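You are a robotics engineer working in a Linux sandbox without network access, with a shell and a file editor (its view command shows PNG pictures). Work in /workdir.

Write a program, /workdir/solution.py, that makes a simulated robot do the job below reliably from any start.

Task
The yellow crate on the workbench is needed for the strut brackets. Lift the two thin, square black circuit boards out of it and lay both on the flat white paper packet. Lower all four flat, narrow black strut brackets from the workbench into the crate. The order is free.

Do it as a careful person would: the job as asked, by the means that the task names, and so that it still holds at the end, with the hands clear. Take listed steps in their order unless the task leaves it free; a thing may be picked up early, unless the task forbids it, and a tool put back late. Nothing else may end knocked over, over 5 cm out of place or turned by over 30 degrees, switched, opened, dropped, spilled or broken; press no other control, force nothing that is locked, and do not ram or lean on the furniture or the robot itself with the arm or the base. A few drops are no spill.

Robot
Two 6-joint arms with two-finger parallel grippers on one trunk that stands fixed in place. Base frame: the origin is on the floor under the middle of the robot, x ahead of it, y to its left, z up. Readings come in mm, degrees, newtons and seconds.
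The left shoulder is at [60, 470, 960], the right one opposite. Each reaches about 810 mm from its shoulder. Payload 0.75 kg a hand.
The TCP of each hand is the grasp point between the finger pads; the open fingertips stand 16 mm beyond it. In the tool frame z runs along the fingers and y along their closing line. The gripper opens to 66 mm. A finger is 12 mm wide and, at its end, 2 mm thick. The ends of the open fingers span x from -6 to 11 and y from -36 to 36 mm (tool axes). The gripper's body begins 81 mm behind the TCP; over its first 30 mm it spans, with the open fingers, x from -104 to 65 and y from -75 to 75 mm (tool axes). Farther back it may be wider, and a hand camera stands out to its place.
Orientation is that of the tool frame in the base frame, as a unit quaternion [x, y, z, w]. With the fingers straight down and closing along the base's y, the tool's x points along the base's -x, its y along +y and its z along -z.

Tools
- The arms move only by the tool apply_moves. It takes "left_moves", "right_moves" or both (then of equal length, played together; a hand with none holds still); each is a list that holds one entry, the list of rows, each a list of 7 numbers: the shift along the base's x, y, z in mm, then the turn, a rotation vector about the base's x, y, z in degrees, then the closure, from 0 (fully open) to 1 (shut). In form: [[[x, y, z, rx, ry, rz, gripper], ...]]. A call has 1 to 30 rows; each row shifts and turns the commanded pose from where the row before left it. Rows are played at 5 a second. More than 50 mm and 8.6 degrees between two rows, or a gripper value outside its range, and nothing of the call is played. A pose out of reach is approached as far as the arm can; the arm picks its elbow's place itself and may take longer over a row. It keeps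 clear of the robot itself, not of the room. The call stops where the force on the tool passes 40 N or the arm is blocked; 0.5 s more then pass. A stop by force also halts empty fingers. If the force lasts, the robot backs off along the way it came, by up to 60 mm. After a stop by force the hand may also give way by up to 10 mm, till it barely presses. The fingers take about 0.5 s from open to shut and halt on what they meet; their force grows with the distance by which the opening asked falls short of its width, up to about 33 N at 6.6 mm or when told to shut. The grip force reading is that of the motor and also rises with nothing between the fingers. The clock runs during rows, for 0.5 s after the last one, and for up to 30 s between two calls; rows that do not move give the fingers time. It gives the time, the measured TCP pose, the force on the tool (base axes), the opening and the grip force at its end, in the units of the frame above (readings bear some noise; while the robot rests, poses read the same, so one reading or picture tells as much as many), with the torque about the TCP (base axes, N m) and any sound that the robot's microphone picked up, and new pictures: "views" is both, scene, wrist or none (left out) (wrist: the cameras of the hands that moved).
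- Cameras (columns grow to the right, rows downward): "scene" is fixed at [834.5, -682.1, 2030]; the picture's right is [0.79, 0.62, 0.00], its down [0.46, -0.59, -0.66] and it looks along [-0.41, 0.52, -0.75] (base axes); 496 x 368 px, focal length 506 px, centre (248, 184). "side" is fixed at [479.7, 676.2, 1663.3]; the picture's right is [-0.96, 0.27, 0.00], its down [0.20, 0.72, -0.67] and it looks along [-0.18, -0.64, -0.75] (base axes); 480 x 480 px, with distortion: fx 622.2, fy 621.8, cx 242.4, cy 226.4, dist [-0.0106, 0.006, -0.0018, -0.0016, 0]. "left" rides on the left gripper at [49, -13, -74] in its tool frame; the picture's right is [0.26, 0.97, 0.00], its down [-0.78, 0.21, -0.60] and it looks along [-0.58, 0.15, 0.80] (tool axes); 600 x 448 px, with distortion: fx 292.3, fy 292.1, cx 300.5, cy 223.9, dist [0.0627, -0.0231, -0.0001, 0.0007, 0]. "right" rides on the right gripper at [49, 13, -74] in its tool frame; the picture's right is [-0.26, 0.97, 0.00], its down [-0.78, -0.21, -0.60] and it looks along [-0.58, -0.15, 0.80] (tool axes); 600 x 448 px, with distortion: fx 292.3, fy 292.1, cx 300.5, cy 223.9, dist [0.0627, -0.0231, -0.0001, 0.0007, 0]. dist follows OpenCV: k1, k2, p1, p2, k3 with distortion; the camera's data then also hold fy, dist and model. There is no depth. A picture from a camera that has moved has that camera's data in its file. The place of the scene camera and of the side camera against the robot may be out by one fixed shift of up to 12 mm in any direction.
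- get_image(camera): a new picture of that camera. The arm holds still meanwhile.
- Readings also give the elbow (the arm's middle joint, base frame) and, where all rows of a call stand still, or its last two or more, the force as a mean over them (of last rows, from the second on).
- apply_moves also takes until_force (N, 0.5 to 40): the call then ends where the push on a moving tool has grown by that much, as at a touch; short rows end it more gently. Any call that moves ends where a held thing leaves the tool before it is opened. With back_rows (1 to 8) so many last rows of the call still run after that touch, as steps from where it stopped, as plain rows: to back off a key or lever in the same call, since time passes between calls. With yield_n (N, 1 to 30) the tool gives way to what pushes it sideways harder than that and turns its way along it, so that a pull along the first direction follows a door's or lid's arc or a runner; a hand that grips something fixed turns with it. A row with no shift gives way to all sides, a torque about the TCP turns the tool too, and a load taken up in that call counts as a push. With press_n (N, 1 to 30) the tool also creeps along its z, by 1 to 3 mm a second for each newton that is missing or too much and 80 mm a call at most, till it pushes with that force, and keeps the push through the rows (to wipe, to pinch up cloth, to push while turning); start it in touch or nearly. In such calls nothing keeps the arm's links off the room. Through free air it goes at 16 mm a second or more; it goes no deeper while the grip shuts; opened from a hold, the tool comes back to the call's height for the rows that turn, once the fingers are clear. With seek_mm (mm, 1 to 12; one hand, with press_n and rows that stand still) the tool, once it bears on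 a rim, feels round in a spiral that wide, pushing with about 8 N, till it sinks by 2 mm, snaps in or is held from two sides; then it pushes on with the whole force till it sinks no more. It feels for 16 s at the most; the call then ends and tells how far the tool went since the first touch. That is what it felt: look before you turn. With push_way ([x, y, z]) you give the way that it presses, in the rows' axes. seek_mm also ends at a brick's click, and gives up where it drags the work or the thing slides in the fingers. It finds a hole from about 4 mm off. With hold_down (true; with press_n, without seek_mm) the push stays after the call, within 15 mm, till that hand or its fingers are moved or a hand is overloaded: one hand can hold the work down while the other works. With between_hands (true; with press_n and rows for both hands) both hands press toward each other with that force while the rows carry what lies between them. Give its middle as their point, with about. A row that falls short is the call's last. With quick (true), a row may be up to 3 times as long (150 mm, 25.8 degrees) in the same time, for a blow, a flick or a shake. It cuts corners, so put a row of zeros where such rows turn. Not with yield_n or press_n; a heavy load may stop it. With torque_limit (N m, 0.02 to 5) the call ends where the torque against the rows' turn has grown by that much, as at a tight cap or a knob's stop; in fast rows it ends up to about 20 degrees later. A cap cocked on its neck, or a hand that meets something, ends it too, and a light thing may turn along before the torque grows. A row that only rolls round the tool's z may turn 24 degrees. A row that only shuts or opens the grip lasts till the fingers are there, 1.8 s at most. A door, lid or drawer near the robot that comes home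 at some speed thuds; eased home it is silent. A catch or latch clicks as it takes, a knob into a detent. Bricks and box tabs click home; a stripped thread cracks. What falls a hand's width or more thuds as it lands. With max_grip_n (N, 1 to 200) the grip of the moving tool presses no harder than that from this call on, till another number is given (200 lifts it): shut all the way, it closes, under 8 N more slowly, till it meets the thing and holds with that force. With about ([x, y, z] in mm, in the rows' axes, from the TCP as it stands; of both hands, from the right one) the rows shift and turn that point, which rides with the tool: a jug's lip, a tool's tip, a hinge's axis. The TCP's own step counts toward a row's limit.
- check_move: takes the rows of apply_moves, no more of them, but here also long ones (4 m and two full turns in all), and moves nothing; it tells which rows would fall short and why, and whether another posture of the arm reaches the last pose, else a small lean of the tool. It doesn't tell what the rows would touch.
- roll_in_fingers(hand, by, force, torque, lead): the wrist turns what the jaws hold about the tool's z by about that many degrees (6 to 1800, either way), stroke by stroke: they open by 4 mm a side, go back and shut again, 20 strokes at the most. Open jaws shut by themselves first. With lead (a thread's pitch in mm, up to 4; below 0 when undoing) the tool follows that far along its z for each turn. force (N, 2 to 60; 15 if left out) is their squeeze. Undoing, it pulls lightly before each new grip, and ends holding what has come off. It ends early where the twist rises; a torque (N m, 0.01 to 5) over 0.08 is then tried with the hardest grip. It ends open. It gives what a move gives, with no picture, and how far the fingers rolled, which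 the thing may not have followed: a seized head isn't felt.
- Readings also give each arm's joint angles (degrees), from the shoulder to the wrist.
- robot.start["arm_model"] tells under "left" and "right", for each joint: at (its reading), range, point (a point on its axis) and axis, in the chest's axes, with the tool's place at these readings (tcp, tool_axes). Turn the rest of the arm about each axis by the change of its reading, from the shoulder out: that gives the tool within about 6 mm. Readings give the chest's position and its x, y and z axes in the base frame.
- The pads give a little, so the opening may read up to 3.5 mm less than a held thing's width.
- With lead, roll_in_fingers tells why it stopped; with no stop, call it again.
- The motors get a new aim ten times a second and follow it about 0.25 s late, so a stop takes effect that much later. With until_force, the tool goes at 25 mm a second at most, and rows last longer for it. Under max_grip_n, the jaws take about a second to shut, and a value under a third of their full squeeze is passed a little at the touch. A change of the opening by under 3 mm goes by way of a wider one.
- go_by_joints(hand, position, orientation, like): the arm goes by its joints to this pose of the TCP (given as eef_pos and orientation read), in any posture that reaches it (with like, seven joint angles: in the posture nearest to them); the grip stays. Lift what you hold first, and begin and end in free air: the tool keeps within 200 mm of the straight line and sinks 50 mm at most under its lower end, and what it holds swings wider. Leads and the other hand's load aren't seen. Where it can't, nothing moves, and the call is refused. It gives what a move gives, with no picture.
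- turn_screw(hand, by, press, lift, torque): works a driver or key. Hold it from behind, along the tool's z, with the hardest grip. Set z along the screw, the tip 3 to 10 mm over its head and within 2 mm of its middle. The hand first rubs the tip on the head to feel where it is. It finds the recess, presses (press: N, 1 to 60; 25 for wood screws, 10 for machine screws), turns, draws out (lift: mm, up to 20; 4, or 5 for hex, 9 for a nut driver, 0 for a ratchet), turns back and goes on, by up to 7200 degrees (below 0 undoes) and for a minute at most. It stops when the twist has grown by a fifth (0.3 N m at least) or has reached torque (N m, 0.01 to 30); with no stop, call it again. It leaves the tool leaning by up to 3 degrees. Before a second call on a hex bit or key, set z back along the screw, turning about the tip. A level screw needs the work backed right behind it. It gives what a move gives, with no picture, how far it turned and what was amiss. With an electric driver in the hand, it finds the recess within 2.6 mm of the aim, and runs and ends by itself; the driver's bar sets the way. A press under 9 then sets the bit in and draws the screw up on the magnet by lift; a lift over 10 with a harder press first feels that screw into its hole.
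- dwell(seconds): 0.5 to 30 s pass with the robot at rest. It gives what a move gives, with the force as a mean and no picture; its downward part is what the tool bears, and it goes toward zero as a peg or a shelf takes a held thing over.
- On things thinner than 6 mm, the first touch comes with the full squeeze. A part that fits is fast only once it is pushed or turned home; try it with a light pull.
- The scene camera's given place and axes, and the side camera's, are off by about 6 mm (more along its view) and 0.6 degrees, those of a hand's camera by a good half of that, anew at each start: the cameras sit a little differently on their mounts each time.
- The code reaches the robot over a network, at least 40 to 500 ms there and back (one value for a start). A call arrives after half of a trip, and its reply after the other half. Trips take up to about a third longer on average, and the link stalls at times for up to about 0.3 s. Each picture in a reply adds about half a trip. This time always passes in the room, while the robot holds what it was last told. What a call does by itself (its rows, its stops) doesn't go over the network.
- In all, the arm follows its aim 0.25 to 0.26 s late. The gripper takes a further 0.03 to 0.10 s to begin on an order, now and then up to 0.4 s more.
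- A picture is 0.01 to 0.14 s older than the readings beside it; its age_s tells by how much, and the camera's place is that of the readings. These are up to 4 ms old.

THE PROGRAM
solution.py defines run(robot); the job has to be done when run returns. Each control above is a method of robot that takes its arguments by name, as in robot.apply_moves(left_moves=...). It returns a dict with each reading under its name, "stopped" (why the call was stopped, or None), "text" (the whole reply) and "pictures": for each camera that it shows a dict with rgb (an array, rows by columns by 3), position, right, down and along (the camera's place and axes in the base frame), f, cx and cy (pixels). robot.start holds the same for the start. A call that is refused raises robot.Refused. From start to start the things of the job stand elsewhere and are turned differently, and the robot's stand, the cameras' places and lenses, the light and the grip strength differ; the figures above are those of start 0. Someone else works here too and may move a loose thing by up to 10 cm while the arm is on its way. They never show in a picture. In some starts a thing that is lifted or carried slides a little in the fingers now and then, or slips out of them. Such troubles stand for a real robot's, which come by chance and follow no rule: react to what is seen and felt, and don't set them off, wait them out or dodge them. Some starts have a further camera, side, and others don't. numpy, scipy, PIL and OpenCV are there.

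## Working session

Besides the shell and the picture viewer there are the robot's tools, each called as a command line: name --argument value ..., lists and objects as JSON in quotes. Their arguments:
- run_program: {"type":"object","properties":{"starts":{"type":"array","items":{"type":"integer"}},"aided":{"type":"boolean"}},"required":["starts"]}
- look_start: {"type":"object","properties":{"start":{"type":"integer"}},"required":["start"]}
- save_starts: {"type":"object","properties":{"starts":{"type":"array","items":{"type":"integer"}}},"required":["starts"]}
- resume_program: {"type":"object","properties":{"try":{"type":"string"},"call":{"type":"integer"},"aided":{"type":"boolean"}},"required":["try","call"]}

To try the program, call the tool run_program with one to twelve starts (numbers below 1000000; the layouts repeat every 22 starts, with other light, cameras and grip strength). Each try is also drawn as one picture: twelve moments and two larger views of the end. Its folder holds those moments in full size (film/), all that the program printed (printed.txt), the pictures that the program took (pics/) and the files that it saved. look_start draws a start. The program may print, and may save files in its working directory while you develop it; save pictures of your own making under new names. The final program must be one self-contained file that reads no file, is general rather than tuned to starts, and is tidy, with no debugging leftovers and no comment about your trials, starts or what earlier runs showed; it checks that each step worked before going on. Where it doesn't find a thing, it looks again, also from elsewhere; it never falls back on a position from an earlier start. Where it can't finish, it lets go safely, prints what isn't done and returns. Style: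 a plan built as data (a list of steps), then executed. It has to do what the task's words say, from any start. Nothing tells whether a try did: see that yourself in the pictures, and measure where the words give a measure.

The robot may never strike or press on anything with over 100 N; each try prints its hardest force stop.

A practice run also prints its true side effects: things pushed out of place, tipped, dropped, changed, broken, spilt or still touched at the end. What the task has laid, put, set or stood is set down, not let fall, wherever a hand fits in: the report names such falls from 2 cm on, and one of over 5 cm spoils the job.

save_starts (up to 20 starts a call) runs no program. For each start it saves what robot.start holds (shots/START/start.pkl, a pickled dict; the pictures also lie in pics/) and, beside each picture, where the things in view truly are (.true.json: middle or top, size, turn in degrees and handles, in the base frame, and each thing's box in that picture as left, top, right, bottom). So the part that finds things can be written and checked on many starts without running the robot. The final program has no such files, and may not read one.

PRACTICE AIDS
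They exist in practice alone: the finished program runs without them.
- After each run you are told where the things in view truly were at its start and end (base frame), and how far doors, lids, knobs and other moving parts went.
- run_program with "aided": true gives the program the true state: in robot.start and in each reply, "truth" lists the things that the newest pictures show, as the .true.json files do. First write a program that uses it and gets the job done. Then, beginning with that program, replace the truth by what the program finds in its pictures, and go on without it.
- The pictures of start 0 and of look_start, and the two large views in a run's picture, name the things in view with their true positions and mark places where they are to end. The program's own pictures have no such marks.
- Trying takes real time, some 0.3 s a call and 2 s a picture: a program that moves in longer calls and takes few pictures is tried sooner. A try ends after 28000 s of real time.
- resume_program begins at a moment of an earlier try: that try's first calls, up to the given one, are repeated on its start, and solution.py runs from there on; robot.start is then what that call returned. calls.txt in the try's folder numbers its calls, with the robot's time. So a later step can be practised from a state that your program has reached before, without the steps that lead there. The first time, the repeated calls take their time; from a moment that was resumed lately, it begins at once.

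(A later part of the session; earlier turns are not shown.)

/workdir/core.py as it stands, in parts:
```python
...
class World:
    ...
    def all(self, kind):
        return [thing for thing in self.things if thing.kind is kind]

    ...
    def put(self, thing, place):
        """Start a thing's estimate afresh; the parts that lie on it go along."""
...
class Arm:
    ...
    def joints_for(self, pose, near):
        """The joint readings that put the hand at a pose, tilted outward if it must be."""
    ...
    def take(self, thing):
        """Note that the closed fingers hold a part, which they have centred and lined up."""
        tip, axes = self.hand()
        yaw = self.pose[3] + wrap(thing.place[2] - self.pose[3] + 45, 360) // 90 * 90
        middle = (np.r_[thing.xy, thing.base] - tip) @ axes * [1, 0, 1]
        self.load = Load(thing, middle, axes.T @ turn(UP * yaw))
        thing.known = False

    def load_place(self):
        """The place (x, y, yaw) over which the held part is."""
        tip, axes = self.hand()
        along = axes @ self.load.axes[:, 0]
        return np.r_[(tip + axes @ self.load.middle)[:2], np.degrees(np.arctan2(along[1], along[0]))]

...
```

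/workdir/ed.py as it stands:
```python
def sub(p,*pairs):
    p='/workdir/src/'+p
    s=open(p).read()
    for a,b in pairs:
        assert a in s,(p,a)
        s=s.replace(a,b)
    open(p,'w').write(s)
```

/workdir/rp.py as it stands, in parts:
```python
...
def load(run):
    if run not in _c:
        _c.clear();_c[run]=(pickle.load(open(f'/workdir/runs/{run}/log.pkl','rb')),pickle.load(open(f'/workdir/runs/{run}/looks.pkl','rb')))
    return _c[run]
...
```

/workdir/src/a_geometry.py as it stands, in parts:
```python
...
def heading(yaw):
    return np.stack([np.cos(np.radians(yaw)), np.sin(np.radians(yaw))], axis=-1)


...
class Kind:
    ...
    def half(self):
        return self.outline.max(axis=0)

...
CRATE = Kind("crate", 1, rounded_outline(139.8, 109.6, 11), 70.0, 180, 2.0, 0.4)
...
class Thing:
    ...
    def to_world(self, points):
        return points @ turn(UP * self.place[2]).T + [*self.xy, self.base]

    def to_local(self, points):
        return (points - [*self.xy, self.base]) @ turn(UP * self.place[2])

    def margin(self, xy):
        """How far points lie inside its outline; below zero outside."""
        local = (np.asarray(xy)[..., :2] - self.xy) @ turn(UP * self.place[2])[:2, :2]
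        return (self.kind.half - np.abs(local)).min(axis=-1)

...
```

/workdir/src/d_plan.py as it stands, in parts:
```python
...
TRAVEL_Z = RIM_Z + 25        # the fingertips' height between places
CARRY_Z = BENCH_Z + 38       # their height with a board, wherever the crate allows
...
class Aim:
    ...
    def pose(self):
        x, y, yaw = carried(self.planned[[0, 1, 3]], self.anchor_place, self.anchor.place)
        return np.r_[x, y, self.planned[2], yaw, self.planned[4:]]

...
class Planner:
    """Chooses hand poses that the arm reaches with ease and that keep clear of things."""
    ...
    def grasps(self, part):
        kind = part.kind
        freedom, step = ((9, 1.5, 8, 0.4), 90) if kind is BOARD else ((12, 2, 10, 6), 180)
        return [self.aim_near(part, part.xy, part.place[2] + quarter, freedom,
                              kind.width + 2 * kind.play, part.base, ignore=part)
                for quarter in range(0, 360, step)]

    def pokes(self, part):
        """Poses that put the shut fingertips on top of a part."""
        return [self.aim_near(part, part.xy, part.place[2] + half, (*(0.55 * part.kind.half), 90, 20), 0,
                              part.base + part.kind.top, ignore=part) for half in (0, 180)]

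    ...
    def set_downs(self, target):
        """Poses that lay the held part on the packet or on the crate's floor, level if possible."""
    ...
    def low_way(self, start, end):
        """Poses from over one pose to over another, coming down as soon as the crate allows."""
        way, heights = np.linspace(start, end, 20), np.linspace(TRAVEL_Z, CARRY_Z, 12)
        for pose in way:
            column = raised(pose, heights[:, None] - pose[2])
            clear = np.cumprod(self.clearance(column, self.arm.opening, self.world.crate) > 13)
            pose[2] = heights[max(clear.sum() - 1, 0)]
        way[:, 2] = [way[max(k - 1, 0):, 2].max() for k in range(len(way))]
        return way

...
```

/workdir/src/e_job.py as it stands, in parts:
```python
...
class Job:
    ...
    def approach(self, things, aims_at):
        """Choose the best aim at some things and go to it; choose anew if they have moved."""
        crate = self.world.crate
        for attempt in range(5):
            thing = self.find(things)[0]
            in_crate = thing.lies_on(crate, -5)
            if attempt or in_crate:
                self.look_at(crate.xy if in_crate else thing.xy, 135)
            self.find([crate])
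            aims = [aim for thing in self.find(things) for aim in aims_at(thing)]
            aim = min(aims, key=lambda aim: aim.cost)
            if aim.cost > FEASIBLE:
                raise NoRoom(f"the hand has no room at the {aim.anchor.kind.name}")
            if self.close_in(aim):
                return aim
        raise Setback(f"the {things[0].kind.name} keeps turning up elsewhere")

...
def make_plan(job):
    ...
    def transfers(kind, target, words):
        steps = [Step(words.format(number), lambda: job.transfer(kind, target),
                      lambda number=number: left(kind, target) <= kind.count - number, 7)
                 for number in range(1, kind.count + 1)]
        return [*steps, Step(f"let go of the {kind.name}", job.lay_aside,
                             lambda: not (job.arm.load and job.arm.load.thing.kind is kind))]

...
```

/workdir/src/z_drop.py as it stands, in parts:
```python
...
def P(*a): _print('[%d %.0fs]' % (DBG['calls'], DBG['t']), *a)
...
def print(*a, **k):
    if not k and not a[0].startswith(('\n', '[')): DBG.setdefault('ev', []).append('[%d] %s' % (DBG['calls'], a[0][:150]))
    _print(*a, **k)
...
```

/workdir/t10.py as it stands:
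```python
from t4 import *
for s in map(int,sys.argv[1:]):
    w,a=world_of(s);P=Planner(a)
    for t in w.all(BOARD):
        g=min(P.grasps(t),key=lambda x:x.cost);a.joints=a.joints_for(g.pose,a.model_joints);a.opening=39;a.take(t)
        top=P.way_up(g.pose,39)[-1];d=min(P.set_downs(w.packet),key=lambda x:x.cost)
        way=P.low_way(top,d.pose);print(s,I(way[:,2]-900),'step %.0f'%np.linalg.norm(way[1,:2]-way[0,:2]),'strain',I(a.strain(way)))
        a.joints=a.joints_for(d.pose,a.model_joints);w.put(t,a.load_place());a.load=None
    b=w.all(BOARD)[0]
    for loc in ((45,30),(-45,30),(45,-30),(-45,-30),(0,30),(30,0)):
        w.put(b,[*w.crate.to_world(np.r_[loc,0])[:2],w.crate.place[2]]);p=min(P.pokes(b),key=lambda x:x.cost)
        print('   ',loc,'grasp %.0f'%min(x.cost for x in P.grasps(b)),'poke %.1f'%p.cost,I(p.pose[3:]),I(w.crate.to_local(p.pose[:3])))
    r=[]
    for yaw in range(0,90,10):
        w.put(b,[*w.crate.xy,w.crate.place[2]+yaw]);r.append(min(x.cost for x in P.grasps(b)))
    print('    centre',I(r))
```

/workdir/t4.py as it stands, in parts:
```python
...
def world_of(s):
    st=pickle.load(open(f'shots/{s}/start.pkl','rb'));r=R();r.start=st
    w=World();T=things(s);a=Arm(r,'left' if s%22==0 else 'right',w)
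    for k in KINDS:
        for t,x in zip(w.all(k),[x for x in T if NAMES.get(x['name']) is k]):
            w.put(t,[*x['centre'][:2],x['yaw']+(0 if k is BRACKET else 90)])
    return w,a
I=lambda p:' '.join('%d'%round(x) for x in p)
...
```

run_program --starts '[22,24,25,27,28,34]'

```text
start 22: the program ran to its end; ended at 345 s after 177 calls; force stops 0; side effects: none; picture: runs/020_start22/film.png
truly, at the start (base frame, mm): square sensor board middle [272.0, 173.0, 907.0], turned -45.0 degrees; white packet middle [522.0, 255.0, 902.0], turned -113.0 degrees; square sensor board middle [307.0, 208.0, 908.0], turned -45.0 degrees; strut bracket middle [410.0, 123.0, 904.0], turned -174.0 degrees; yellow crate middle [289.0, 190.0, 936.0], turned -45.0 degrees; strut bracket middle [432.0, 164.0, 904.0], turned -81.0 degrees; strut bracket middle [462.0, 132.0, 904.0], turned -82.0 degrees; strut bracket middle [442.0, 79.0, 904.0], turned -79.0 degrees; nut bag middle [364.0, 341.0, 909.0], turned -18.0 degrees; lock nut middle [399.0, 329.0, 902.0], turned -25.0 degrees; lock nut middle [400.0, 317.0, 902.0], turned -45.0 degrees; round pod lid middle [616.0, 449.0, 1014.0], turned -17.0 degrees; parachute pod middle [616.0, 449.0, 955.0], turned -17.0 degrees
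truly, at the end (base frame, mm): square sensor board middle [560.0, 240.0, 907.0], turned 158.0 degrees; white packet middle [524.0, 256.0, 902.0], turned -113.0 degrees; square sensor board middle [494.0, 270.0, 907.0], turned -24.0 degrees; strut bracket middle [410.0, 123.0, 904.0], turned -174.0 degrees; yellow crate middle [293.0, 189.0, 935.0], turned -43.0 degrees; strut bracket middle [432.0, 164.0, 904.0], turned -81.0 degrees; strut bracket middle [462.0, 132.0, 904.0], turned -82.0 degrees; strut bracket middle [442.0, 79.0, 904.0], turned -79.0 degrees; nut bag middle [365.0, 343.0, 909.0], turned -18.0 degrees; lock nut middle [399.0, 329.0, 902.0], turned -25.0 degrees; lock nut middle [400.0, 317.0, 902.0], turned -45.0 degrees; round pod lid middle [616.0, 449.0, 1014.0], turned -17.0 degrees; parachute pod middle [616.0, 449.0, 955.0], turned -17.0 degrees
r0.59/0.35
[173 337s]   move 1 [ 506.3  267.8 1020.   -24.7   -0.     0. ] off [ 0.   0.  -2.9 -0.  -0.1 -0.1] lead [ 0.2 -1.2  0.5]
[174 337s] look 48 [ 507  268 1017  -25    0    0] ksssskkk pa0.84/0.74 bo0.77/1.00 bo0.96/1.00 br0.88/1.00
[175 340s]   move 1 [ 276.4  203.2 1070.   -50.3   -4.6    0. ] off [-0.7  0.9  3.4  0.1  0.9 -0.1] lead [-1.2 -0.8  0.9]
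[176 340s] look 49 [ 277  204 1074  -50   -4    0] skkkssss cr0.86/0.84 br0.77/0.92 br0.69/1.00 br0.86/0.71 br0.80/0.96
[177 345s]   move 1 [ 299.9  470.  1140.     0.     0.     0. ] off [-0.9 -0.3  1.1 -0.  -0.  -0. ] lead [ 0.6 -1.1  0.6]
The job is done.





























































































































































































































































































































































































































































































































































































































































































































































































































































































































































































































































































































































































































































































































































































































































































































































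[25] dropping at [ 37.9 -37.5  87.7]
[27] lay board 1 on the packet: test drop
[41] drag from [23.1  5.7] by [-11.6 -20.8]
[48] dragged to [[3.0, -3.0], [25.0, -27.0]]
[87] drag from [ 29.  -29.4] by [-41.3  -1.2]
[94] dragged to [[1.0, -2.0]]
[109] dropping at [10.5 -8.9 90. ]
[111] lay board 2 on the packet: test drop
[177] The job is done.
[177 345s] real time 564 cpu 36

start 24: the program ran to its end; ended at 2471 s after 1329 calls; force stops 0; side effects: square sensor board was let fall 2 cm into its place; picture: runs/020_start24/film.png
truly, at the start (base frame, mm): square sensor board middle [364.0, -20.0, 907.0], turned -90.0 degrees; white packet middle [566.0, -156.0, 902.0], turned -179.0 degrees; square sensor board middle [415.0, -20.0, 908.0], turned -90.0 degrees; strut bracket middle [427.0, -153.0, 904.0], turned 141.0 degrees; yellow crate middle [389.0, -20.0, 936.0], turned -90.0 degrees; strut bracket middle [472.0, -140.0, 904.0], turned -126.0 degrees; strut bracket middle [470.0, -183.0, 904.0], turned -127.0 degrees; strut bracket middle [419.0, -206.0, 904.0], turned -124.0 degrees; nut bag middle [548.0, 34.0, 909.0], turned -63.0 degrees
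truly, at the end (base frame, mm): square sensor board middle [561.0, -186.0, 907.0], turned -82.0 degrees; white packet middle [566.0, -157.0, 902.0], turned -179.0 degrees; square sensor board middle [435.0, -51.0, 972.0], turned -88.0 degrees; strut bracket middle [427.0, -153.0, 904.0], turned 141.0 degrees; yellow crate middle [387.0, -20.0, 935.0], turned -88.0 degrees; strut bracket middle [472.0, -140.0, 904.0], turned -126.0 degrees; strut bracket middle [470.0, -183.0, 904.0], turned -127.0 degrees; strut bracket middle [419.0, -206.0, 904.0], turned -124.0 degrees; hex driver middle [372.0, -757.0, 909.0], turned 73.0 degrees; hex driver middle [489.0, -765.0, 908.0], turned 4.0 degrees
1.6 -0.2  0.1 -0.1] lead [-0.2  0.8 -0.7]
[1328 2466s] look 507 [ 358  -67 1073   53    8    0] sss-ssss cr0.51/0.82 pa0.91/0.47 bo0.70/1.00 br0.87/0.99 br0.88/0.94 br0.88/0.95 br0.76/0.36
[1329 2471s]   move 1 [ 300.1 -470.  1140.     0.     0.     0. ] off [-2.   0.3  2.5 -0.3  0.7 -0. ] lead [-0.9  0.7 -0.6]
Not done: lay board 2 on the packet































































































































































































































































































































































































































































































































































































































































































































































































































































































































































































































































































































































































































































































































































































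





























































































































































[31] dropping at [ 47.  -29.6  93.9]
[33] lay board 1 on the packet: test drop
[241] lay board 2 on the packet: the board keeps turning up elsewhere
[421] lay board 2 on the packet: the board keeps turning up elsewhere
[601] lay board 2 on the packet: the board keeps turning up elsewhere
[781] lay board 2 on the packet: the board keeps turning up elsewhere
[961] lay board 2 on the packet: the board keeps turning up elsewhere
[1141] lay board 2 on the packet: the board keeps turning up elsewhere
[1321] lay board 2 on the packet: the board keeps turning up elsewhere
[1329] Not done: lay board 2 on the packet
[1329 2471s] real time 3789 cpu 379

start 25: the program ran to its end; ended at 211 s after 119 calls; force stops 0; side effects: none; picture: runs/020_start25/film.png
truly, at the start (base frame, mm): square sensor board middle [364.0, -20.0, 907.0], turned -90.0 degrees; white packet middle [588.0, -145.0, 902.0], turned 19.0 degrees; square sensor board middle [415.0, -20.0, 908.0], turned -90.0 degrees; strut bracket middle [427.0, -153.0, 904.0], turned 141.0 degrees; yellow crate middle [389.0, -20.0, 936.0], turned -90.0 degrees; strut bracket middle [472.0, -140.0, 904.0], turned -126.0 degrees; strut bracket middle [470.0, -183.0, 904.0], turned -127.0 degrees; strut bracket middle [419.0, -206.0, 904.0], turned -124.0 degrees
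truly, at the end (base frame, mm): square sensor board middle [590.0, -175.0, 907.0], turned -66.0 degrees; white packet middle [588.0, -145.0, 902.0], turned 19.0 degrees; square sensor board middle [587.0, -113.0, 907.0], turned -154.0 degrees; strut bracket middle [427.0, -153.0, 904.0], turned 141.0 degrees; yellow crate middle [388.0, -20.0, 935.0], turned -88.0 degrees; strut bracket middle [472.0, -140.0, 904.0], turned -126.0 degrees; strut bracket middle [470.0, -183.0, 904.0], turned -127.0 degrees; strut bracket middle [419.0, -206.0, 904.0], turned -124.0 degrees; cap screw middle [438.0, -732.0, 902.0], turned 111.0 degrees; hex driver middle [372.0, -757.0, 909.0], turned 73.0 degrees; hex driver middle [489.0, -765.0, 908.0], turned 4.0 degrees; cap screw middle [447.0, -798.0, 919.0], turned -84.0 degrees; cap screw middle [450.0, -805.0, 918.0], turned 120.0 degrees; cap screw middle [461.0, -806.0, 919.0], turned 7.0 degrees; cap screw middle [445.0, -813.0, 915.0], turned 55.0 degrees; cap screw middle [454.0, -813.0, 918.0], turned 80.0 degrees
ning 66.0 66.0 0.2
[114 200s] look 25 [ 426 -137 1101   41   12    1] ssssssks cr0.90/0.44 pa0.81/0.66 bo0.66/1.00 bo0.91/1.00 br0.87/0.74 br0.80/0.96 br0.80/1.00
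[115 203s]   move 1 [ 546.2 -176.2 1020.    30.8   15.     0. ] off [-0.9  0.4 -4.4  0.7 -0.5 -0.2] lead [ 0.7 -2.6  1.1]
[116 203s] look 26 [ 545 -175 1013   32   15   -1] kssskkkk pa0.83/0.73 bo0.73/1.00 bo0.97/1.00
[117 206s]   move 1 [ 355.5  -60.8 1070.    53.2    8.2    0. ] off [ 1.  -0.5  0.4 -0.2  0.   0. ] lead [ 0.4 -1.9  1. ]
[118 206s] look 27 [ 356  -59 1073   53    8    0] ssssssks cr0.80/0.83 pa0.83/0.58 bo0.60/1.00 bo0.93/0.78 br0.82/0.97 br0.80/0.94 br0.81/0.99
[119 211s]   move 1 [ 300.  -469.9 1140.     0.     0.     0. ] off [-3.2 -2.1  9.9 -0.3  1.7  0.1] lead [-0.8 -1.   0.6]
The job is done.





























































































































































































































































































































































































































































































































































































































































































































































































































































































































































































































































































































































































































































































































































































































































































































































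[26] dropping at [ 90.8 -58.1  90.7]
[28] lay board 1 on the packet: test drop
[79] dropping at [101.2 -75.2  43.1]
[81] lay board 2 on the packet: test drop
[119] The job is done.
[119 211s] real time 365 cpu 27

start 27: the program ran to its end; ended at 262 s after 140 calls; force stops 0; side effects: none; picture: runs/020_start27/film.png
truly, at the start (base frame, mm): square sensor board middle [364.0, -20.0, 907.0], turned -90.0 degrees; white packet middle [563.0, -225.0, 902.0], turned 9.0 degrees; square sensor board middle [415.0, -20.0, 908.0], turned -90.0 degrees; strut bracket middle [427.0, -153.0, 904.0], turned 141.0 degrees; yellow crate middle [389.0, -20.0, 936.0], turned -90.0 degrees; strut bracket middle [472.0, -140.0, 904.0], turned -126.0 degrees; strut bracket middle [470.0, -184.0, 904.0], turned -127.0 degrees; strut bracket middle [419.0, -207.0, 904.0], turned -124.0 degrees
truly, at the end (base frame, mm): square sensor board middle [564.0, -258.0, 907.0], turned -80.0 degrees; white packet middle [564.0, -225.0, 902.0], turned 9.0 degrees; square sensor board middle [556.0, -196.0, 907.0], turned 13.0 degrees; strut bracket middle [426.0, -155.0, 904.0], turned 143.0 degrees; yellow crate middle [390.0, -17.0, 935.0], turned -89.0 degrees; strut bracket middle [472.0, -140.0, 904.0], turned -126.0 degrees; strut bracket middle [470.0, -184.0, 904.0], turned -127.0 degrees; strut bracket middle [419.0, -207.0, 904.0], turned -124.0 degrees; cap screw middle [438.0, -732.0, 902.0], turned 111.0 degrees; hex driver middle [372.0, -757.0, 909.0], turned 73.0 degrees; hex driver middle [489.0, -766.0, 908.0], turned 4.0 degrees; cap screw middle [447.0, -798.0, 919.0], turned -85.0 degrees; cap screw middle [461.0, -806.0, 919.0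], turned 7.0 degrees
   7    0] ksssssss pa0.83/0.69 bo0.72/1.00 bo0.92/1.00 br0.87/1.00 br0.87/0.95 br0.80/0.56 br0.93/1.00
[136 253s]   move 1 [ 532.6 -236.8 1020.    26.     6.6    0. ] off [-1.  -0.  -2.   0.2 -0.5 -0.4] lead [ 0.1 -1.  -0.1]
[137 253s] look 32 [ 532 -238 1019   26    6    0] ksssskkk pa0.80/0.73 bo0.78/1.00 bo0.96/1.00 br0.65/0.16
[138 256s]   move 1 [ 349.7  -58.  1070.    54.4    8.1    0. ] off [-0.6  0.3 -0.7 -0.1  0.2  0.1] lead [ 0.6 -2.   0.8]
[139 256s] look 33 [ 349  -58 1070   54    8    1] skksssks cr0.85/0.82 bo0.95/0.65 br0.86/1.00 br0.85/0.95 br0.90/0.98
[140 262s]   move 1 [ 300. -470. 1140.    0.    0.    0.] off [-1.9 -0.8 10.5 -0.1  1.7 -0. ] lead [-1.3 -0.4  0.1]
The job is done.





























































































































































































































































































































































































































































































































































































































































































































































































































































































































































































































































































































































































































































































































































































































































































































































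[30] dropping at [ 31.6 -12.5  93.5]
[32] lay board 1 on the packet: test drop
[78] drag from [ 29.4 -12.2] by [-29.6  11.7]
[85] dragged to [[4.0, 0.0]]
[102] dropping at [ 54.5 -56.9  91. ]
[104] lay board 2 on the packet: test drop
[140] The job is done.
[140 262s] real time 435 cpu 27

start 28: the program ran to its end; ended at 243 s after 120 calls; force stops 0; side effects: none; picture: runs/020_start28/film.png
truly, at the start (base frame, mm): square sensor board middle [364.0, -20.0, 907.0], turned -90.0 degrees; white packet middle [587.0, -134.0, 902.0], turned -73.0 degrees; square sensor board middle [415.0, -20.0, 908.0], turned -90.0 degrees; strut bracket middle [427.0, -153.0, 904.0], turned 141.0 degrees; yellow crate middle [389.0, -20.0, 936.0], turned -90.0 degrees; strut bracket middle [472.0, -140.0, 904.0], turned -126.0 degrees; strut bracket middle [470.0, -184.0, 904.0], turned -127.0 degrees; strut bracket middle [419.0, -207.0, 904.0], turned -124.0 degrees; nut bag middle [548.0, 34.0, 909.0], turned -63.0 degrees
truly, at the end (base frame, mm): square sensor board middle [557.0, -143.0, 907.0], turned -73.0 degrees; white packet middle [588.0, -133.0, 902.0], turned -73.0 degrees; square sensor board middle [607.0, -133.0, 907.0], turned -154.0 degrees; strut bracket middle [427.0, -153.0, 904.0], turned 141.0 degrees; yellow crate middle [389.0, -17.0, 935.0], turned -89.0 degrees; strut bracket middle [472.0, -140.0, 904.0], turned -126.0 degrees; strut bracket middle [470.0, -184.0, 904.0], turned -127.0 degrees; strut bracket middle [419.0, -207.0, 904.0], turned -124.0 degrees; hex driver middle [372.0, -757.0, 909.0], turned 73.0 degrees; hex driver middle [489.0, -766.0, 908.0], turned 4.0 degrees; cap screw middle [447.0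, -798.0, 919.0], turned -85.0 degrees; cap screw middle [445.0, -813.0, 915.0], turned 55.0 degrees
ning 66.0 65.9 0.1
[115 229s] look 25 [ 434 -132 1100   41   13    0] ssssssks cr0.91/0.42 pa0.87/0.61 bo0.71/1.00 bo0.92/0.76 br0.90/0.85 br0.87/0.51 br0.91/0.96
[116 232s]   move 1 [ 547.1 -171.2 1020.    31.4   17.2    0. ] off [-0.3  0.4 -3.2  0.  -0.5  0.3] lead [ 0.7 -2.   0.3]
[117 232s] look 26 [ 546 -170 1015   32   17    0] kssskkkk pa0.85/0.73 bo0.76/1.00 bo0.97/1.00
[118 236s]   move 1 [ 362.3  -62.8 1070.    52.8    8.6    0. ] off [ 0.1  2.1 -0.  -0.3  0.2 -0.1] lead [ 1.  -2.3  0.9]
[119 236s] look 27 [ 361  -61 1073   52    8    0] ssssssks cr0.81/0.81 pa0.88/0.47 bo0.71/1.00 bo0.95/0.67 br0.88/0.99 br0.88/0.96 br0.85/0.95
[120 242s]   move 1 [ 300.2 -470.  1140.     0.     0.     0. ] off [-1.9 -2.3 11.7  0.1  1.7  0. ] lead [-0.8 -0.6  0.1]
The job is done.





























































































































































































































































































































































































































































































































































































































































































































































































































































































































































































































































































































































































































































































































































































































































































































































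[27] dropping at [ 77.3 -46.6  95.1]
[29] lay board 1 on the packet: test drop
[77] dropping at [184.8 -85.1  43.1]
[79] lay board 2 on the packet: test drop
[120] The job is done.
[120 242s] real time 403 cpu 26

start 34: the program ran to its end; ended at 205 s after 121 calls; force stops 0; side effects: none; picture: runs/020_start34/film.png
truly, at the start (base frame, mm): square sensor board middle [414.0, -20.0, 907.0], turned -90.0 degrees; white packet middle [627.0, -188.0, 902.0], turned -148.0 degrees; square sensor board middle [465.0, -20.0, 908.0], turned -90.0 degrees; strut bracket middle [477.0, -153.0, 904.0], turned 141.0 degrees; yellow crate middle [439.0, -20.0, 936.0], turned -90.0 degrees; strut bracket middle [522.0, -140.0, 904.0], turned -126.0 degrees; strut bracket middle [520.0, -184.0, 904.0], turned -127.0 degrees; strut bracket middle [469.0, -207.0, 904.0], turned -124.0 degrees
truly, at the end (base frame, mm): square sensor board middle [638.0, -217.0, 907.0], turned -158.0 degrees; white packet middle [627.0, -186.0, 902.0], turned -148.0 degrees; square sensor board middle [599.0, -165.0, 907.0], turned -61.0 degrees; strut bracket middle [476.0, -181.0, 904.0], turned -179.0 degrees; yellow crate middle [437.0, -21.0, 935.0], turned -90.0 degrees; strut bracket middle [522.0, -140.0, 904.0], turned -126.0 degrees; strut bracket middle [520.0, -184.0, 904.0], turned -127.0 degrees; strut bracket middle [467.0, -216.0, 904.0], turned -132.0 degrees; hex driver middle [422.0, -757.0, 909.0], turned 73.0 degrees; hex driver middle [539.0, -766.0, 908.0], turned 4.0 degrees
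g 66.0 65.9 0.2
[116 195s] look 24 [ 452 -155 1097   38   14    0] kssssssk pa0.74/0.63 bo0.70/1.00 bo0.66/0.95 br0.89/0.63 br0.77/1.00 br0.81/0.97
[117 198s]   move 1 [ 572.9 -207.2 1020.    26.9   17.3    0. ] off [ 1.9 -0.4 -0.8  0.   0.1  0.2] lead [ 0.3 -1.4  0. ]
[118 198s] look 25 [ 575 -207 1018   27   17    0] kssskkkk pa0.79/0.73 bo0.78/1.00 bo0.72/1.00
[119 201s]   move 1 [ 382.5  -69.8 1070.    50.5   11.8    0. ] off [-0.2  0.8  1.5 -0.2 -0.  -0. ] lead [ 0.3 -1.1  0.2]
[120 201s] look 26 [ 382  -69 1073   50   12    0] ssssssss cr0.83/0.82 pa0.80/0.48 bo0.73/1.00 bo0.65/0.62 br0.88/0.80 br0.78/0.97 br0.77/0.91 br0.76/0.44
[121 205s]   move 1 [ 300.1 -470.1 1140.     0.     0.     0. ] off [-2.  -1.4  7.4  0.1  1.  -0.2] lead [-0.8 -0.1 -0.4]
The job is done.





























































































































































































































































































































































































































































































































































































































































































































































































































































































































































































































































































































































































































































































































































































































































































































































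[31] dropping at [ 43.9 -56.3  92. ]
[33] lay board 1 on the packet: test drop
[79] dropping at [  53.4 -133.2   40.6]
[81] lay board 2 on the packet: test drop
[121] The job is done.
[121 205s] real time 329 cpu 28
```

```bash
cd /workdir && python3 - <<'E'
from ed import sub
sub('d_plan.py',('''        """Poses from over one pose to over another, coming down as soon as the crate allows."""
        way, heights = np.linspace(start, end, 20), np.linspace(TRAVEL_Z, CARRY_Z, 12)
''','''        """Poses from over one pose to over another: out of the crate straight across its long
        wall, then down as soon as the crate allows."""
        crate, way = self.world.crate, [start.copy()]
        if crate.margin(start) > 0:
            here, there = crate.to_local(start[:3]), crate.to_local(end[:3])
            here[1] = np.clip(there[1], -CRATE.half[1] - 35, CRATE.half[1] + 35)
            way = np.linspace(start, np.r_[crate.to_world(here), start[3:]], 6)
        way, heights = np.r_[way, np.linspace(way[-1], end, 16)[1:]], np.linspace(TRAVEL_Z, CARRY_Z, 12)
'''),("self.arm.opening, self.world.crate) > 13)","self.arm.opening, crate) > 13)"))
sub('e_job.py',("for attempt in range(5)","for attempt in range(4)"),("kind.count - number, 7)","kind.count - number, 6)"))
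E
python3 mk.py && python3 t10.py 0 1 2 12 20 | grep step; cat > t11.py <<'E'
from t4 import *
w,a=world_of(2);P=Planner(a);t=w.all(BOARD)[0]
g=min(P.grasps(t),key=lambda x:x.cost);a.joints=a.joints_for(g.pose,a.model_joints);a.opening=39;a.take(t);load=a.load
print(a.longest,a.hand_length)
for yaw in (0,90):
  for D in (620,650,680,700,720,740):
    w.put(w.packet,[*(a.shoulder[:2]+D*heading(25)),25+yaw]);a.load=load;t.known=False;out=[]
    for k in range(2):
        a.load=load._replace(thing=w.all(BOARD)[k]);a.load.thing.known=False
        d=min(P.set_downs(w.packet),key=lambda x:x.cost);out.append('%.0f lean %.0f'%(d.cost,d.pose[4]))
        a.joints=a.joints_for(d.pose,a.model_joints);w.put(a.load.thing,a.load_place())
    for b in w.all(BOARD): b.known=False
    print(yaw,D,out)
a.load=None;b=w.all(BRACKET)[0];w.packet.known=False
for D in (600,630,660,680,700):
    r=[]
    for yaw in (0,45,90):
        w.put(b,[*(a.shoulder[:2]+D*heading(10)),10+yaw]);r.append(min(x.cost for x in P.grasps(b)))
    print('bracket',D,I(r),'poke',I([min(x.cost for x in P.pokes(b))]))
E
python3 t11.py
```

```text
0 90 90 90 90 90 90 90 69 69 64 59 54 43 38 38 38 38 38 38 38 38 step 18 strain 0 0 0 0 0 0 0 0 0 0 0 0 0 0 0 0 0 0 0 0 0
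0 90 90 90 90 90 90 90 90 90 90 85 85 38 38 38 38 38 38 38 38 38 step 18 strain 0 0 0 0 0 0 0 0 0 0 0 0 0 0 0 0 0 0 0 0 0
1 90 90 90 90 90 85 85 69 64 59 54 54 48 43 38 38 38 38 38 38 38 step 18 strain 0 0 0 0 0 0 0 0 0 0 0 0 0 0 0 0 0 0 0 0 1
1 90 90 90 90 90 90 85 64 59 48 38 38 38 38 38 38 38 38 38 38 38 step 18 strain 0 0 0 0 0 0 0 0 0 0 0 0 0 0 0 0 0 0 0 1 1
2 90 90 90 90 90 85 85 59 43 38 38 38 38 38 38 38 38 38 38 38 38 step 17 strain 0 0 0 0 0 0 0 0 0 0 0 0 0 0 0 0 0 0 0 0 0
2 90 90 90 90 90 90 85 79 64 59 54 54 48 43 38 38 38 38 38 38 38 step 18 strain 0 0 0 0 0 0 0 0 0 0 0 0 0 0 0 0 0 0 0 0 1
12 95 95 95 90 90 85 85 59 43 38 38 38 38 38 38 38 38 38 38 38 38 step 17 strain 0 0 0 0 0 0 0 0 0 0 0 0 0 0 0 0 0 0 0 0 1
12 95 95 95 95 90 90 85 54 38 38 38 38 38 38 38 38 38 38 38 38 38 step 17 strain 0 0 0 0 0 0 0 0 0 0 0 0 0 0 0 0 0 0 0 0 1
20 90 90 90 90 90 85 85 64 54 43 38 38 38 38 38 38 38 38 38 38 38 step 17 strain 0 0 0 0 0 0 0 0 0 0 0 0 0 0 0 0 0 0 0 0 1
20 95 95 95 95 90 90 90 90 90 90 90 90 90 85 85 59 48 38 38 38 38 step 16 strain 0 0 0 0 0 0 0 0 0 0 0 0 0 0 0 0 0 0 0 0 1
599.8516275880258 215.72649494175212
0 620 ['0 lean 10', '4 lean 20']
0 650 ['2 lean 17', '6 lean 18']
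0 680 ['4 lean 22', '11 lean 24']
0 700 ['7 lean 26', '10 lean 28']
0 720 ['9 lean 31', '14 lean 32']
0 740 ['13 lean 36', '16 lean 36']
90 620 ['2 lean 15', '2 lean 15']
90 650 ['4 lean 20', '4 lean 20']
90 680 ['7 lean 26', '7 lean 25']
90 700 ['10 lean 29', '10 lean 29']
90 720 ['13 lean 35', '13 lean 35']
90 740 ['55 lean 36', '59 lean 36']
bracket 600 0 1 4 poke 1
bracket 630 1 2 52 poke 1
bracket 660 2 4 452 poke 2
bracket 680 3 6 957 poke 4
bracket 700 5 9 1652 poke 5
```

```bash
cd /workdir && ls && wc -l src/*.py && cat mk.py && cat src/a_geometry.py
```

```text
__pycache__
an1.py
an2.py
an3.py
an4.py
an4b.py
an5.py
an6.py
bp.py
cb.py
core.py
cr.py
cs.py
dev.py
draw.py
ed.py
exp.py
fitdev.py
jl.py
kin.py
ld.py
mk.py
pics
rp.py
runs
sh.py
sheet.py
shots
shu.py
shv.py
sl.py
solution.py
src
src_v1
start0
t1.py
t10.py
t11.py
t2.py
t3.py
t4.py
t5.py
t6.py
t7.py
t8.py
t9.py
tj.py
tr.py
truths.py
v
  222 src/a_geometry.py
  377 src/b_vision.py
  300 src/c_arm.py
  221 src/d_plan.py
  343 src/e_job.py
   74 src/z_debug.py
   95 src/z_drop.py
  100 src/z_grip.py
   16 src/z_shuttle.py
 1748 total
import glob,sys
core=''.join(open(f).read() for f in sorted(glob.glob('/workdir/src/[a-y]_*.py')))
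core=core.rstrip('\n')+'\n'
open('/workdir/core.py','w').write(core)
if len(sys.argv)>1:
    open('/workdir/solution.py','w').write(core+(open('/workdir/src/'+sys.argv[1]+'.py').read() if sys.argv[1]!='final' else ''))
"""Lay the crate's two circuit boards on the paper packet, then lower the four brackets into it.

The fixed cameras tell roughly where things are. The hand camera then fits the known outlines of
the things, which gives their places against the fingers and also the arm's own pose error.
Lengths are in mm, angles in degrees. A hand pose is (x, y, z, yaw, lean, roll) of the middle of
the fingertips; lean turns about the closing line, so that both tips stay at one height.
"""
from dataclasses import dataclass
from typing import Callable, NamedTuple

import cv2
import numpy as np
from scipy.ndimage import map_coordinates
from scipy.spatial.transform import Rotation

# ---------------------------------------------------------------------------------- geometry

BENCH_Z = 900.0
UP = np.array([0.0, 0.0, 1.0])
FINGERS_DOWN = np.diag([-1.0, 1.0, -1.0])


class Setback(Exception):
    """A step did not work this time; it may be tried again."""


class NoRoom(Setback):
    """The hand cannot get at a thing where it lies."""


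def turn(rotation_vector):
    return Rotation.from_rotvec(rotation_vector, degrees=True).as_matrix()


def turn_of(matrix):
    return Rotation.from_matrix(matrix).as_rotvec(degrees=True)


def wrap(angle, period=360.0):
    return (angle + period / 2) % period - period / 2


def heading(yaw):
    return np.stack([np.cos(np.radians(yaw)), np.sin(np.radians(yaw))], axis=-1)


def ramp(value, zero, one):
    return np.clip((value - zero) / (one - zero), 0.0, 1.0)


def axes_of(pose):
    """The tool's axes (as columns) for one hand pose or many."""
    angles = np.asarray(pose)[..., 3:] * [1, -1, 1]
    return Rotation.from_euler("ZYX", angles, degrees=True).as_matrix() @ FINGERS_DOWN


def raised(pose, height):
    return pose + height * np.eye(6)[2]


def carried(place, old, new):
    """Where a place (x, y, yaw) gets to when what it rides on goes from one place to another."""
    change = new[2] - old[2]
    return np.r_[new[:2] + turn(UP * change)[:2, :2] @ (place[:2] - old[:2]), place[2] + change]


def rounded_outline(length, width, radius, narrow_width=None):
    """Corner points of a rounded rectangle; its end at -x may be narrower."""
    corners = []
    for quarter, (sx, sy) in enumerate([(1, 1), (-1, 1), (-1, -1), (1, -1)]):
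        across = narrow_width if narrow_width and sx < 0 else width
        arc = radius * heading(90 * quarter + np.linspace(0, 90, 5 if radius else 1))
        corners.append(arc + [sx * (length / 2 - radius), sy * (across / 2 - radius)])
    return np.concatenate(corners)


def along_outline(outline, spacing):
    """Evenly spaced points on a closed outline."""
    closed = np.vstack([outline, outline[:1]])
    run = np.r_[0, np.cumsum(np.linalg.norm(np.diff(closed, axis=0), axis=1))]
    at = np.arange(0, run[-1], spacing)
    return np.stack([np.interp(at, run, column) for column in closed.T], axis=1)


def at_heights(outline, *heights):
    return np.concatenate([np.c_[outline, np.full(len(outline), z)] for z in heights])


def grid(xs, ys):
    return np.stack(np.meshgrid(xs, ys), axis=-1)


# ------------------------------------------------------------------------------------ things

@dataclass(eq=False)
class Kind:
    name: str
    count: int
    outline: np.ndarray
    height: float
    symmetry: float          # the smallest turn that maps the outline onto itself
    cell: float              # size of a cell of the top view in which it is searched
    convincing: float        # the quality that a match needs to count as a new find
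    top: float = 0.0         # its height with what stands on it
    width: float = 0.0       # what the fingers close on
    play: float = 0.0        # the room that the fingers leave on each side as they come down

    @property
    def half(self):
        return self.outline.max(axis=0)

    @property
    def corners(self):
        return at_heights(self.outline, 0.0, self.height)


CRATE = Kind("crate", 1, rounded_outline(139.8, 109.6, 11), 70.0, 180, 2.0, 0.4)
PACKET = Kind("packet", 1, rounded_outline(129.6, 99.7, 0), 4.7, 180, 2.0, 0.7)
BOARD = Kind("board", 2, rounded_outline(40, 40, 0), 1.5, 90, 1.0, 0.5, top=4.0, width=40.0, play=4.5)
BRACKET = Kind("bracket", 4, rounded_outline(56, 16.4, 4.9, 10.5), 8.5, 360, 1.0, 0.5, top=8.5, width=14.0, play=7.0)
KINDS = (CRATE, PACKET, BOARD, BRACKET)
CRATE_INSIDE = CRATE.half - 3.0
CRATE_OPENING = CRATE.outline * CRATE_INSIDE / CRATE.half
CRATE_FLOOR = 4.7
RIM_Z = BENCH_Z + CRATE.height


class Thing:
    """One thing of the job. Its place (x, y, yaw) is a part of the world's estimate."""

    def __init__(self, world, kind, slot):
        self.world, self.kind, self.slot = world, kind, slot
        self.known = False       # its place is known
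        self.in_sight = False    # the newest hand picture showed it
        self.fallen = False      # it slipped out of the fingers and has not been set down since

    @property
    def place(self):
        return self.world.mean[self.slot]

    @property
    def xy(self):
        return self.place[:2].copy()

    @property
    def base(self):
        return BENCH_Z if self.kind in (CRATE, PACKET) else self.world.ground(self.xy)

    @property
    def heaped(self):
        """Brackets put in the crate may lie on one another, so that their outlines tell little."""
        return self.kind is BRACKET and not self.fallen and self.lies_on(self.world.crate, -5)

    def to_world(self, points):
        return points @ turn(UP * self.place[2]).T + [*self.xy, self.base]

    def to_local(self, points):
        return (points - [*self.xy, self.base]) @ turn(UP * self.place[2])

    def margin(self, xy):
        """How far points lie inside its outline; below zero outside."""
        local = (np.asarray(xy)[..., :2] - self.xy) @ turn(UP * self.place[2])[:2, :2]
        return (self.kind.half - np.abs(local)).min(axis=-1)

    def lies_on(self, other, margin=0.0):
        corners = self.to_world(self.kind.corners)
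        return self.known and other.known and other.margin(corners).min() > margin


# -------------------------------------------------------------------------------------- hand

TIP = np.array([2.8, 0.0, 16.0])     # middle of the fingertips in the tool frame
FULL_OPENING = 66.0
FINGER_LENGTH = 97.0
# A finger's section at distances from its tip: its two sides, and its back beyond the opening.
FINGER_DEPTHS = (0.0, 48.0, 60.0, 72.0, FINGER_LENGTH)
FINGER_LOW_X = (-4.8, -22.6, -27.0, -31.5, -31.5)
FINGER_HIGH_X = (4.8, 21.0, 25.0, 25.0, 25.0)
FINGER_BACK = (2.5, 24.0, 24.0, 24.0, 24.0)
HAND_BOXES = (((-32, -75, -200), (28, 75, -FINGER_LENGTH)),      # slide rail
              ((25, -28, -112), (67, 28, -84)),                  # camera
              ((-120, -30, -170), (-30, 30, -116)))              # mount opposite the camera


def finger_hull(side, opening, margin, length=FINGER_LENGTH):
    """Corner points of one finger in the hand's frame, grown by a margin."""
    points = []
    for depth in (-margin, *[d for d in FINGER_DEPTHS[1:] if d < length], length):
        low, high, back = (np.interp(depth, FINGER_DEPTHS, profile)
                           for profile in (FINGER_LOW_X, FINGER_HIGH_X, FINGER_BACK))
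        points += [(x, side * (opening / 2 + y), -depth)
                   for x in (low - margin, high + margin) for y in (-margin, back + margin)]
    return np.array(points)


def fingertip_edges(opening):
    """Points on the outline of both fingertips as the hand camera sees them, each with the
    direction of its edge and a direction into the finger."""
    points, directions, inward = [], [], []
    for side in (-1, 1):
        mirror = np.array([1, side, 1])
        for start, direction, steps in (((4.8, 0, 0), (-1, 0, 0), np.linspace(1.5, 8, 10)),
                                        ((4.8, 3.3, 0), (0.2, 0.45, -1), np.linspace(2, 22, 10)),
                                        ((-4.7, 0, 0), (-0.37, 0.1, -1), np.linspace(2, 22, 10))):
            line = np.array(start) + steps[:, None] * direction
            points.append((line + [0, opening / 2, 0]) * mirror)
            directions.append(np.tile(direction * mirror, (len(steps), 1)))
            inward.append((np.array([0, 3, -14]) - line) * mirror)
    return tuple(np.concatenate(part).astype(float) for part in (points, directions, inward))


def hand_distance(points, opening):
    """Distance of points, given in the hand's frame, from the hand and the gap of its jaws."""
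    x, across, depth = points[..., 0], np.abs(points[..., 1]), -points[..., 2]
    distance = np.maximum.reduce([np.interp(depth, FINGER_DEPTHS, FINGER_LOW_X) - x,
                                  x - np.interp(depth, FINGER_DEPTHS, FINGER_HIGH_X),
                                  across - opening / 2 - np.interp(depth, FINGER_DEPTHS, FINGER_BACK),
                                  -depth])
    for low, high in HAND_BOXES:
        distance = np.minimum(distance, np.maximum(low - points, points - high).max(axis=-1))
    return distance
```

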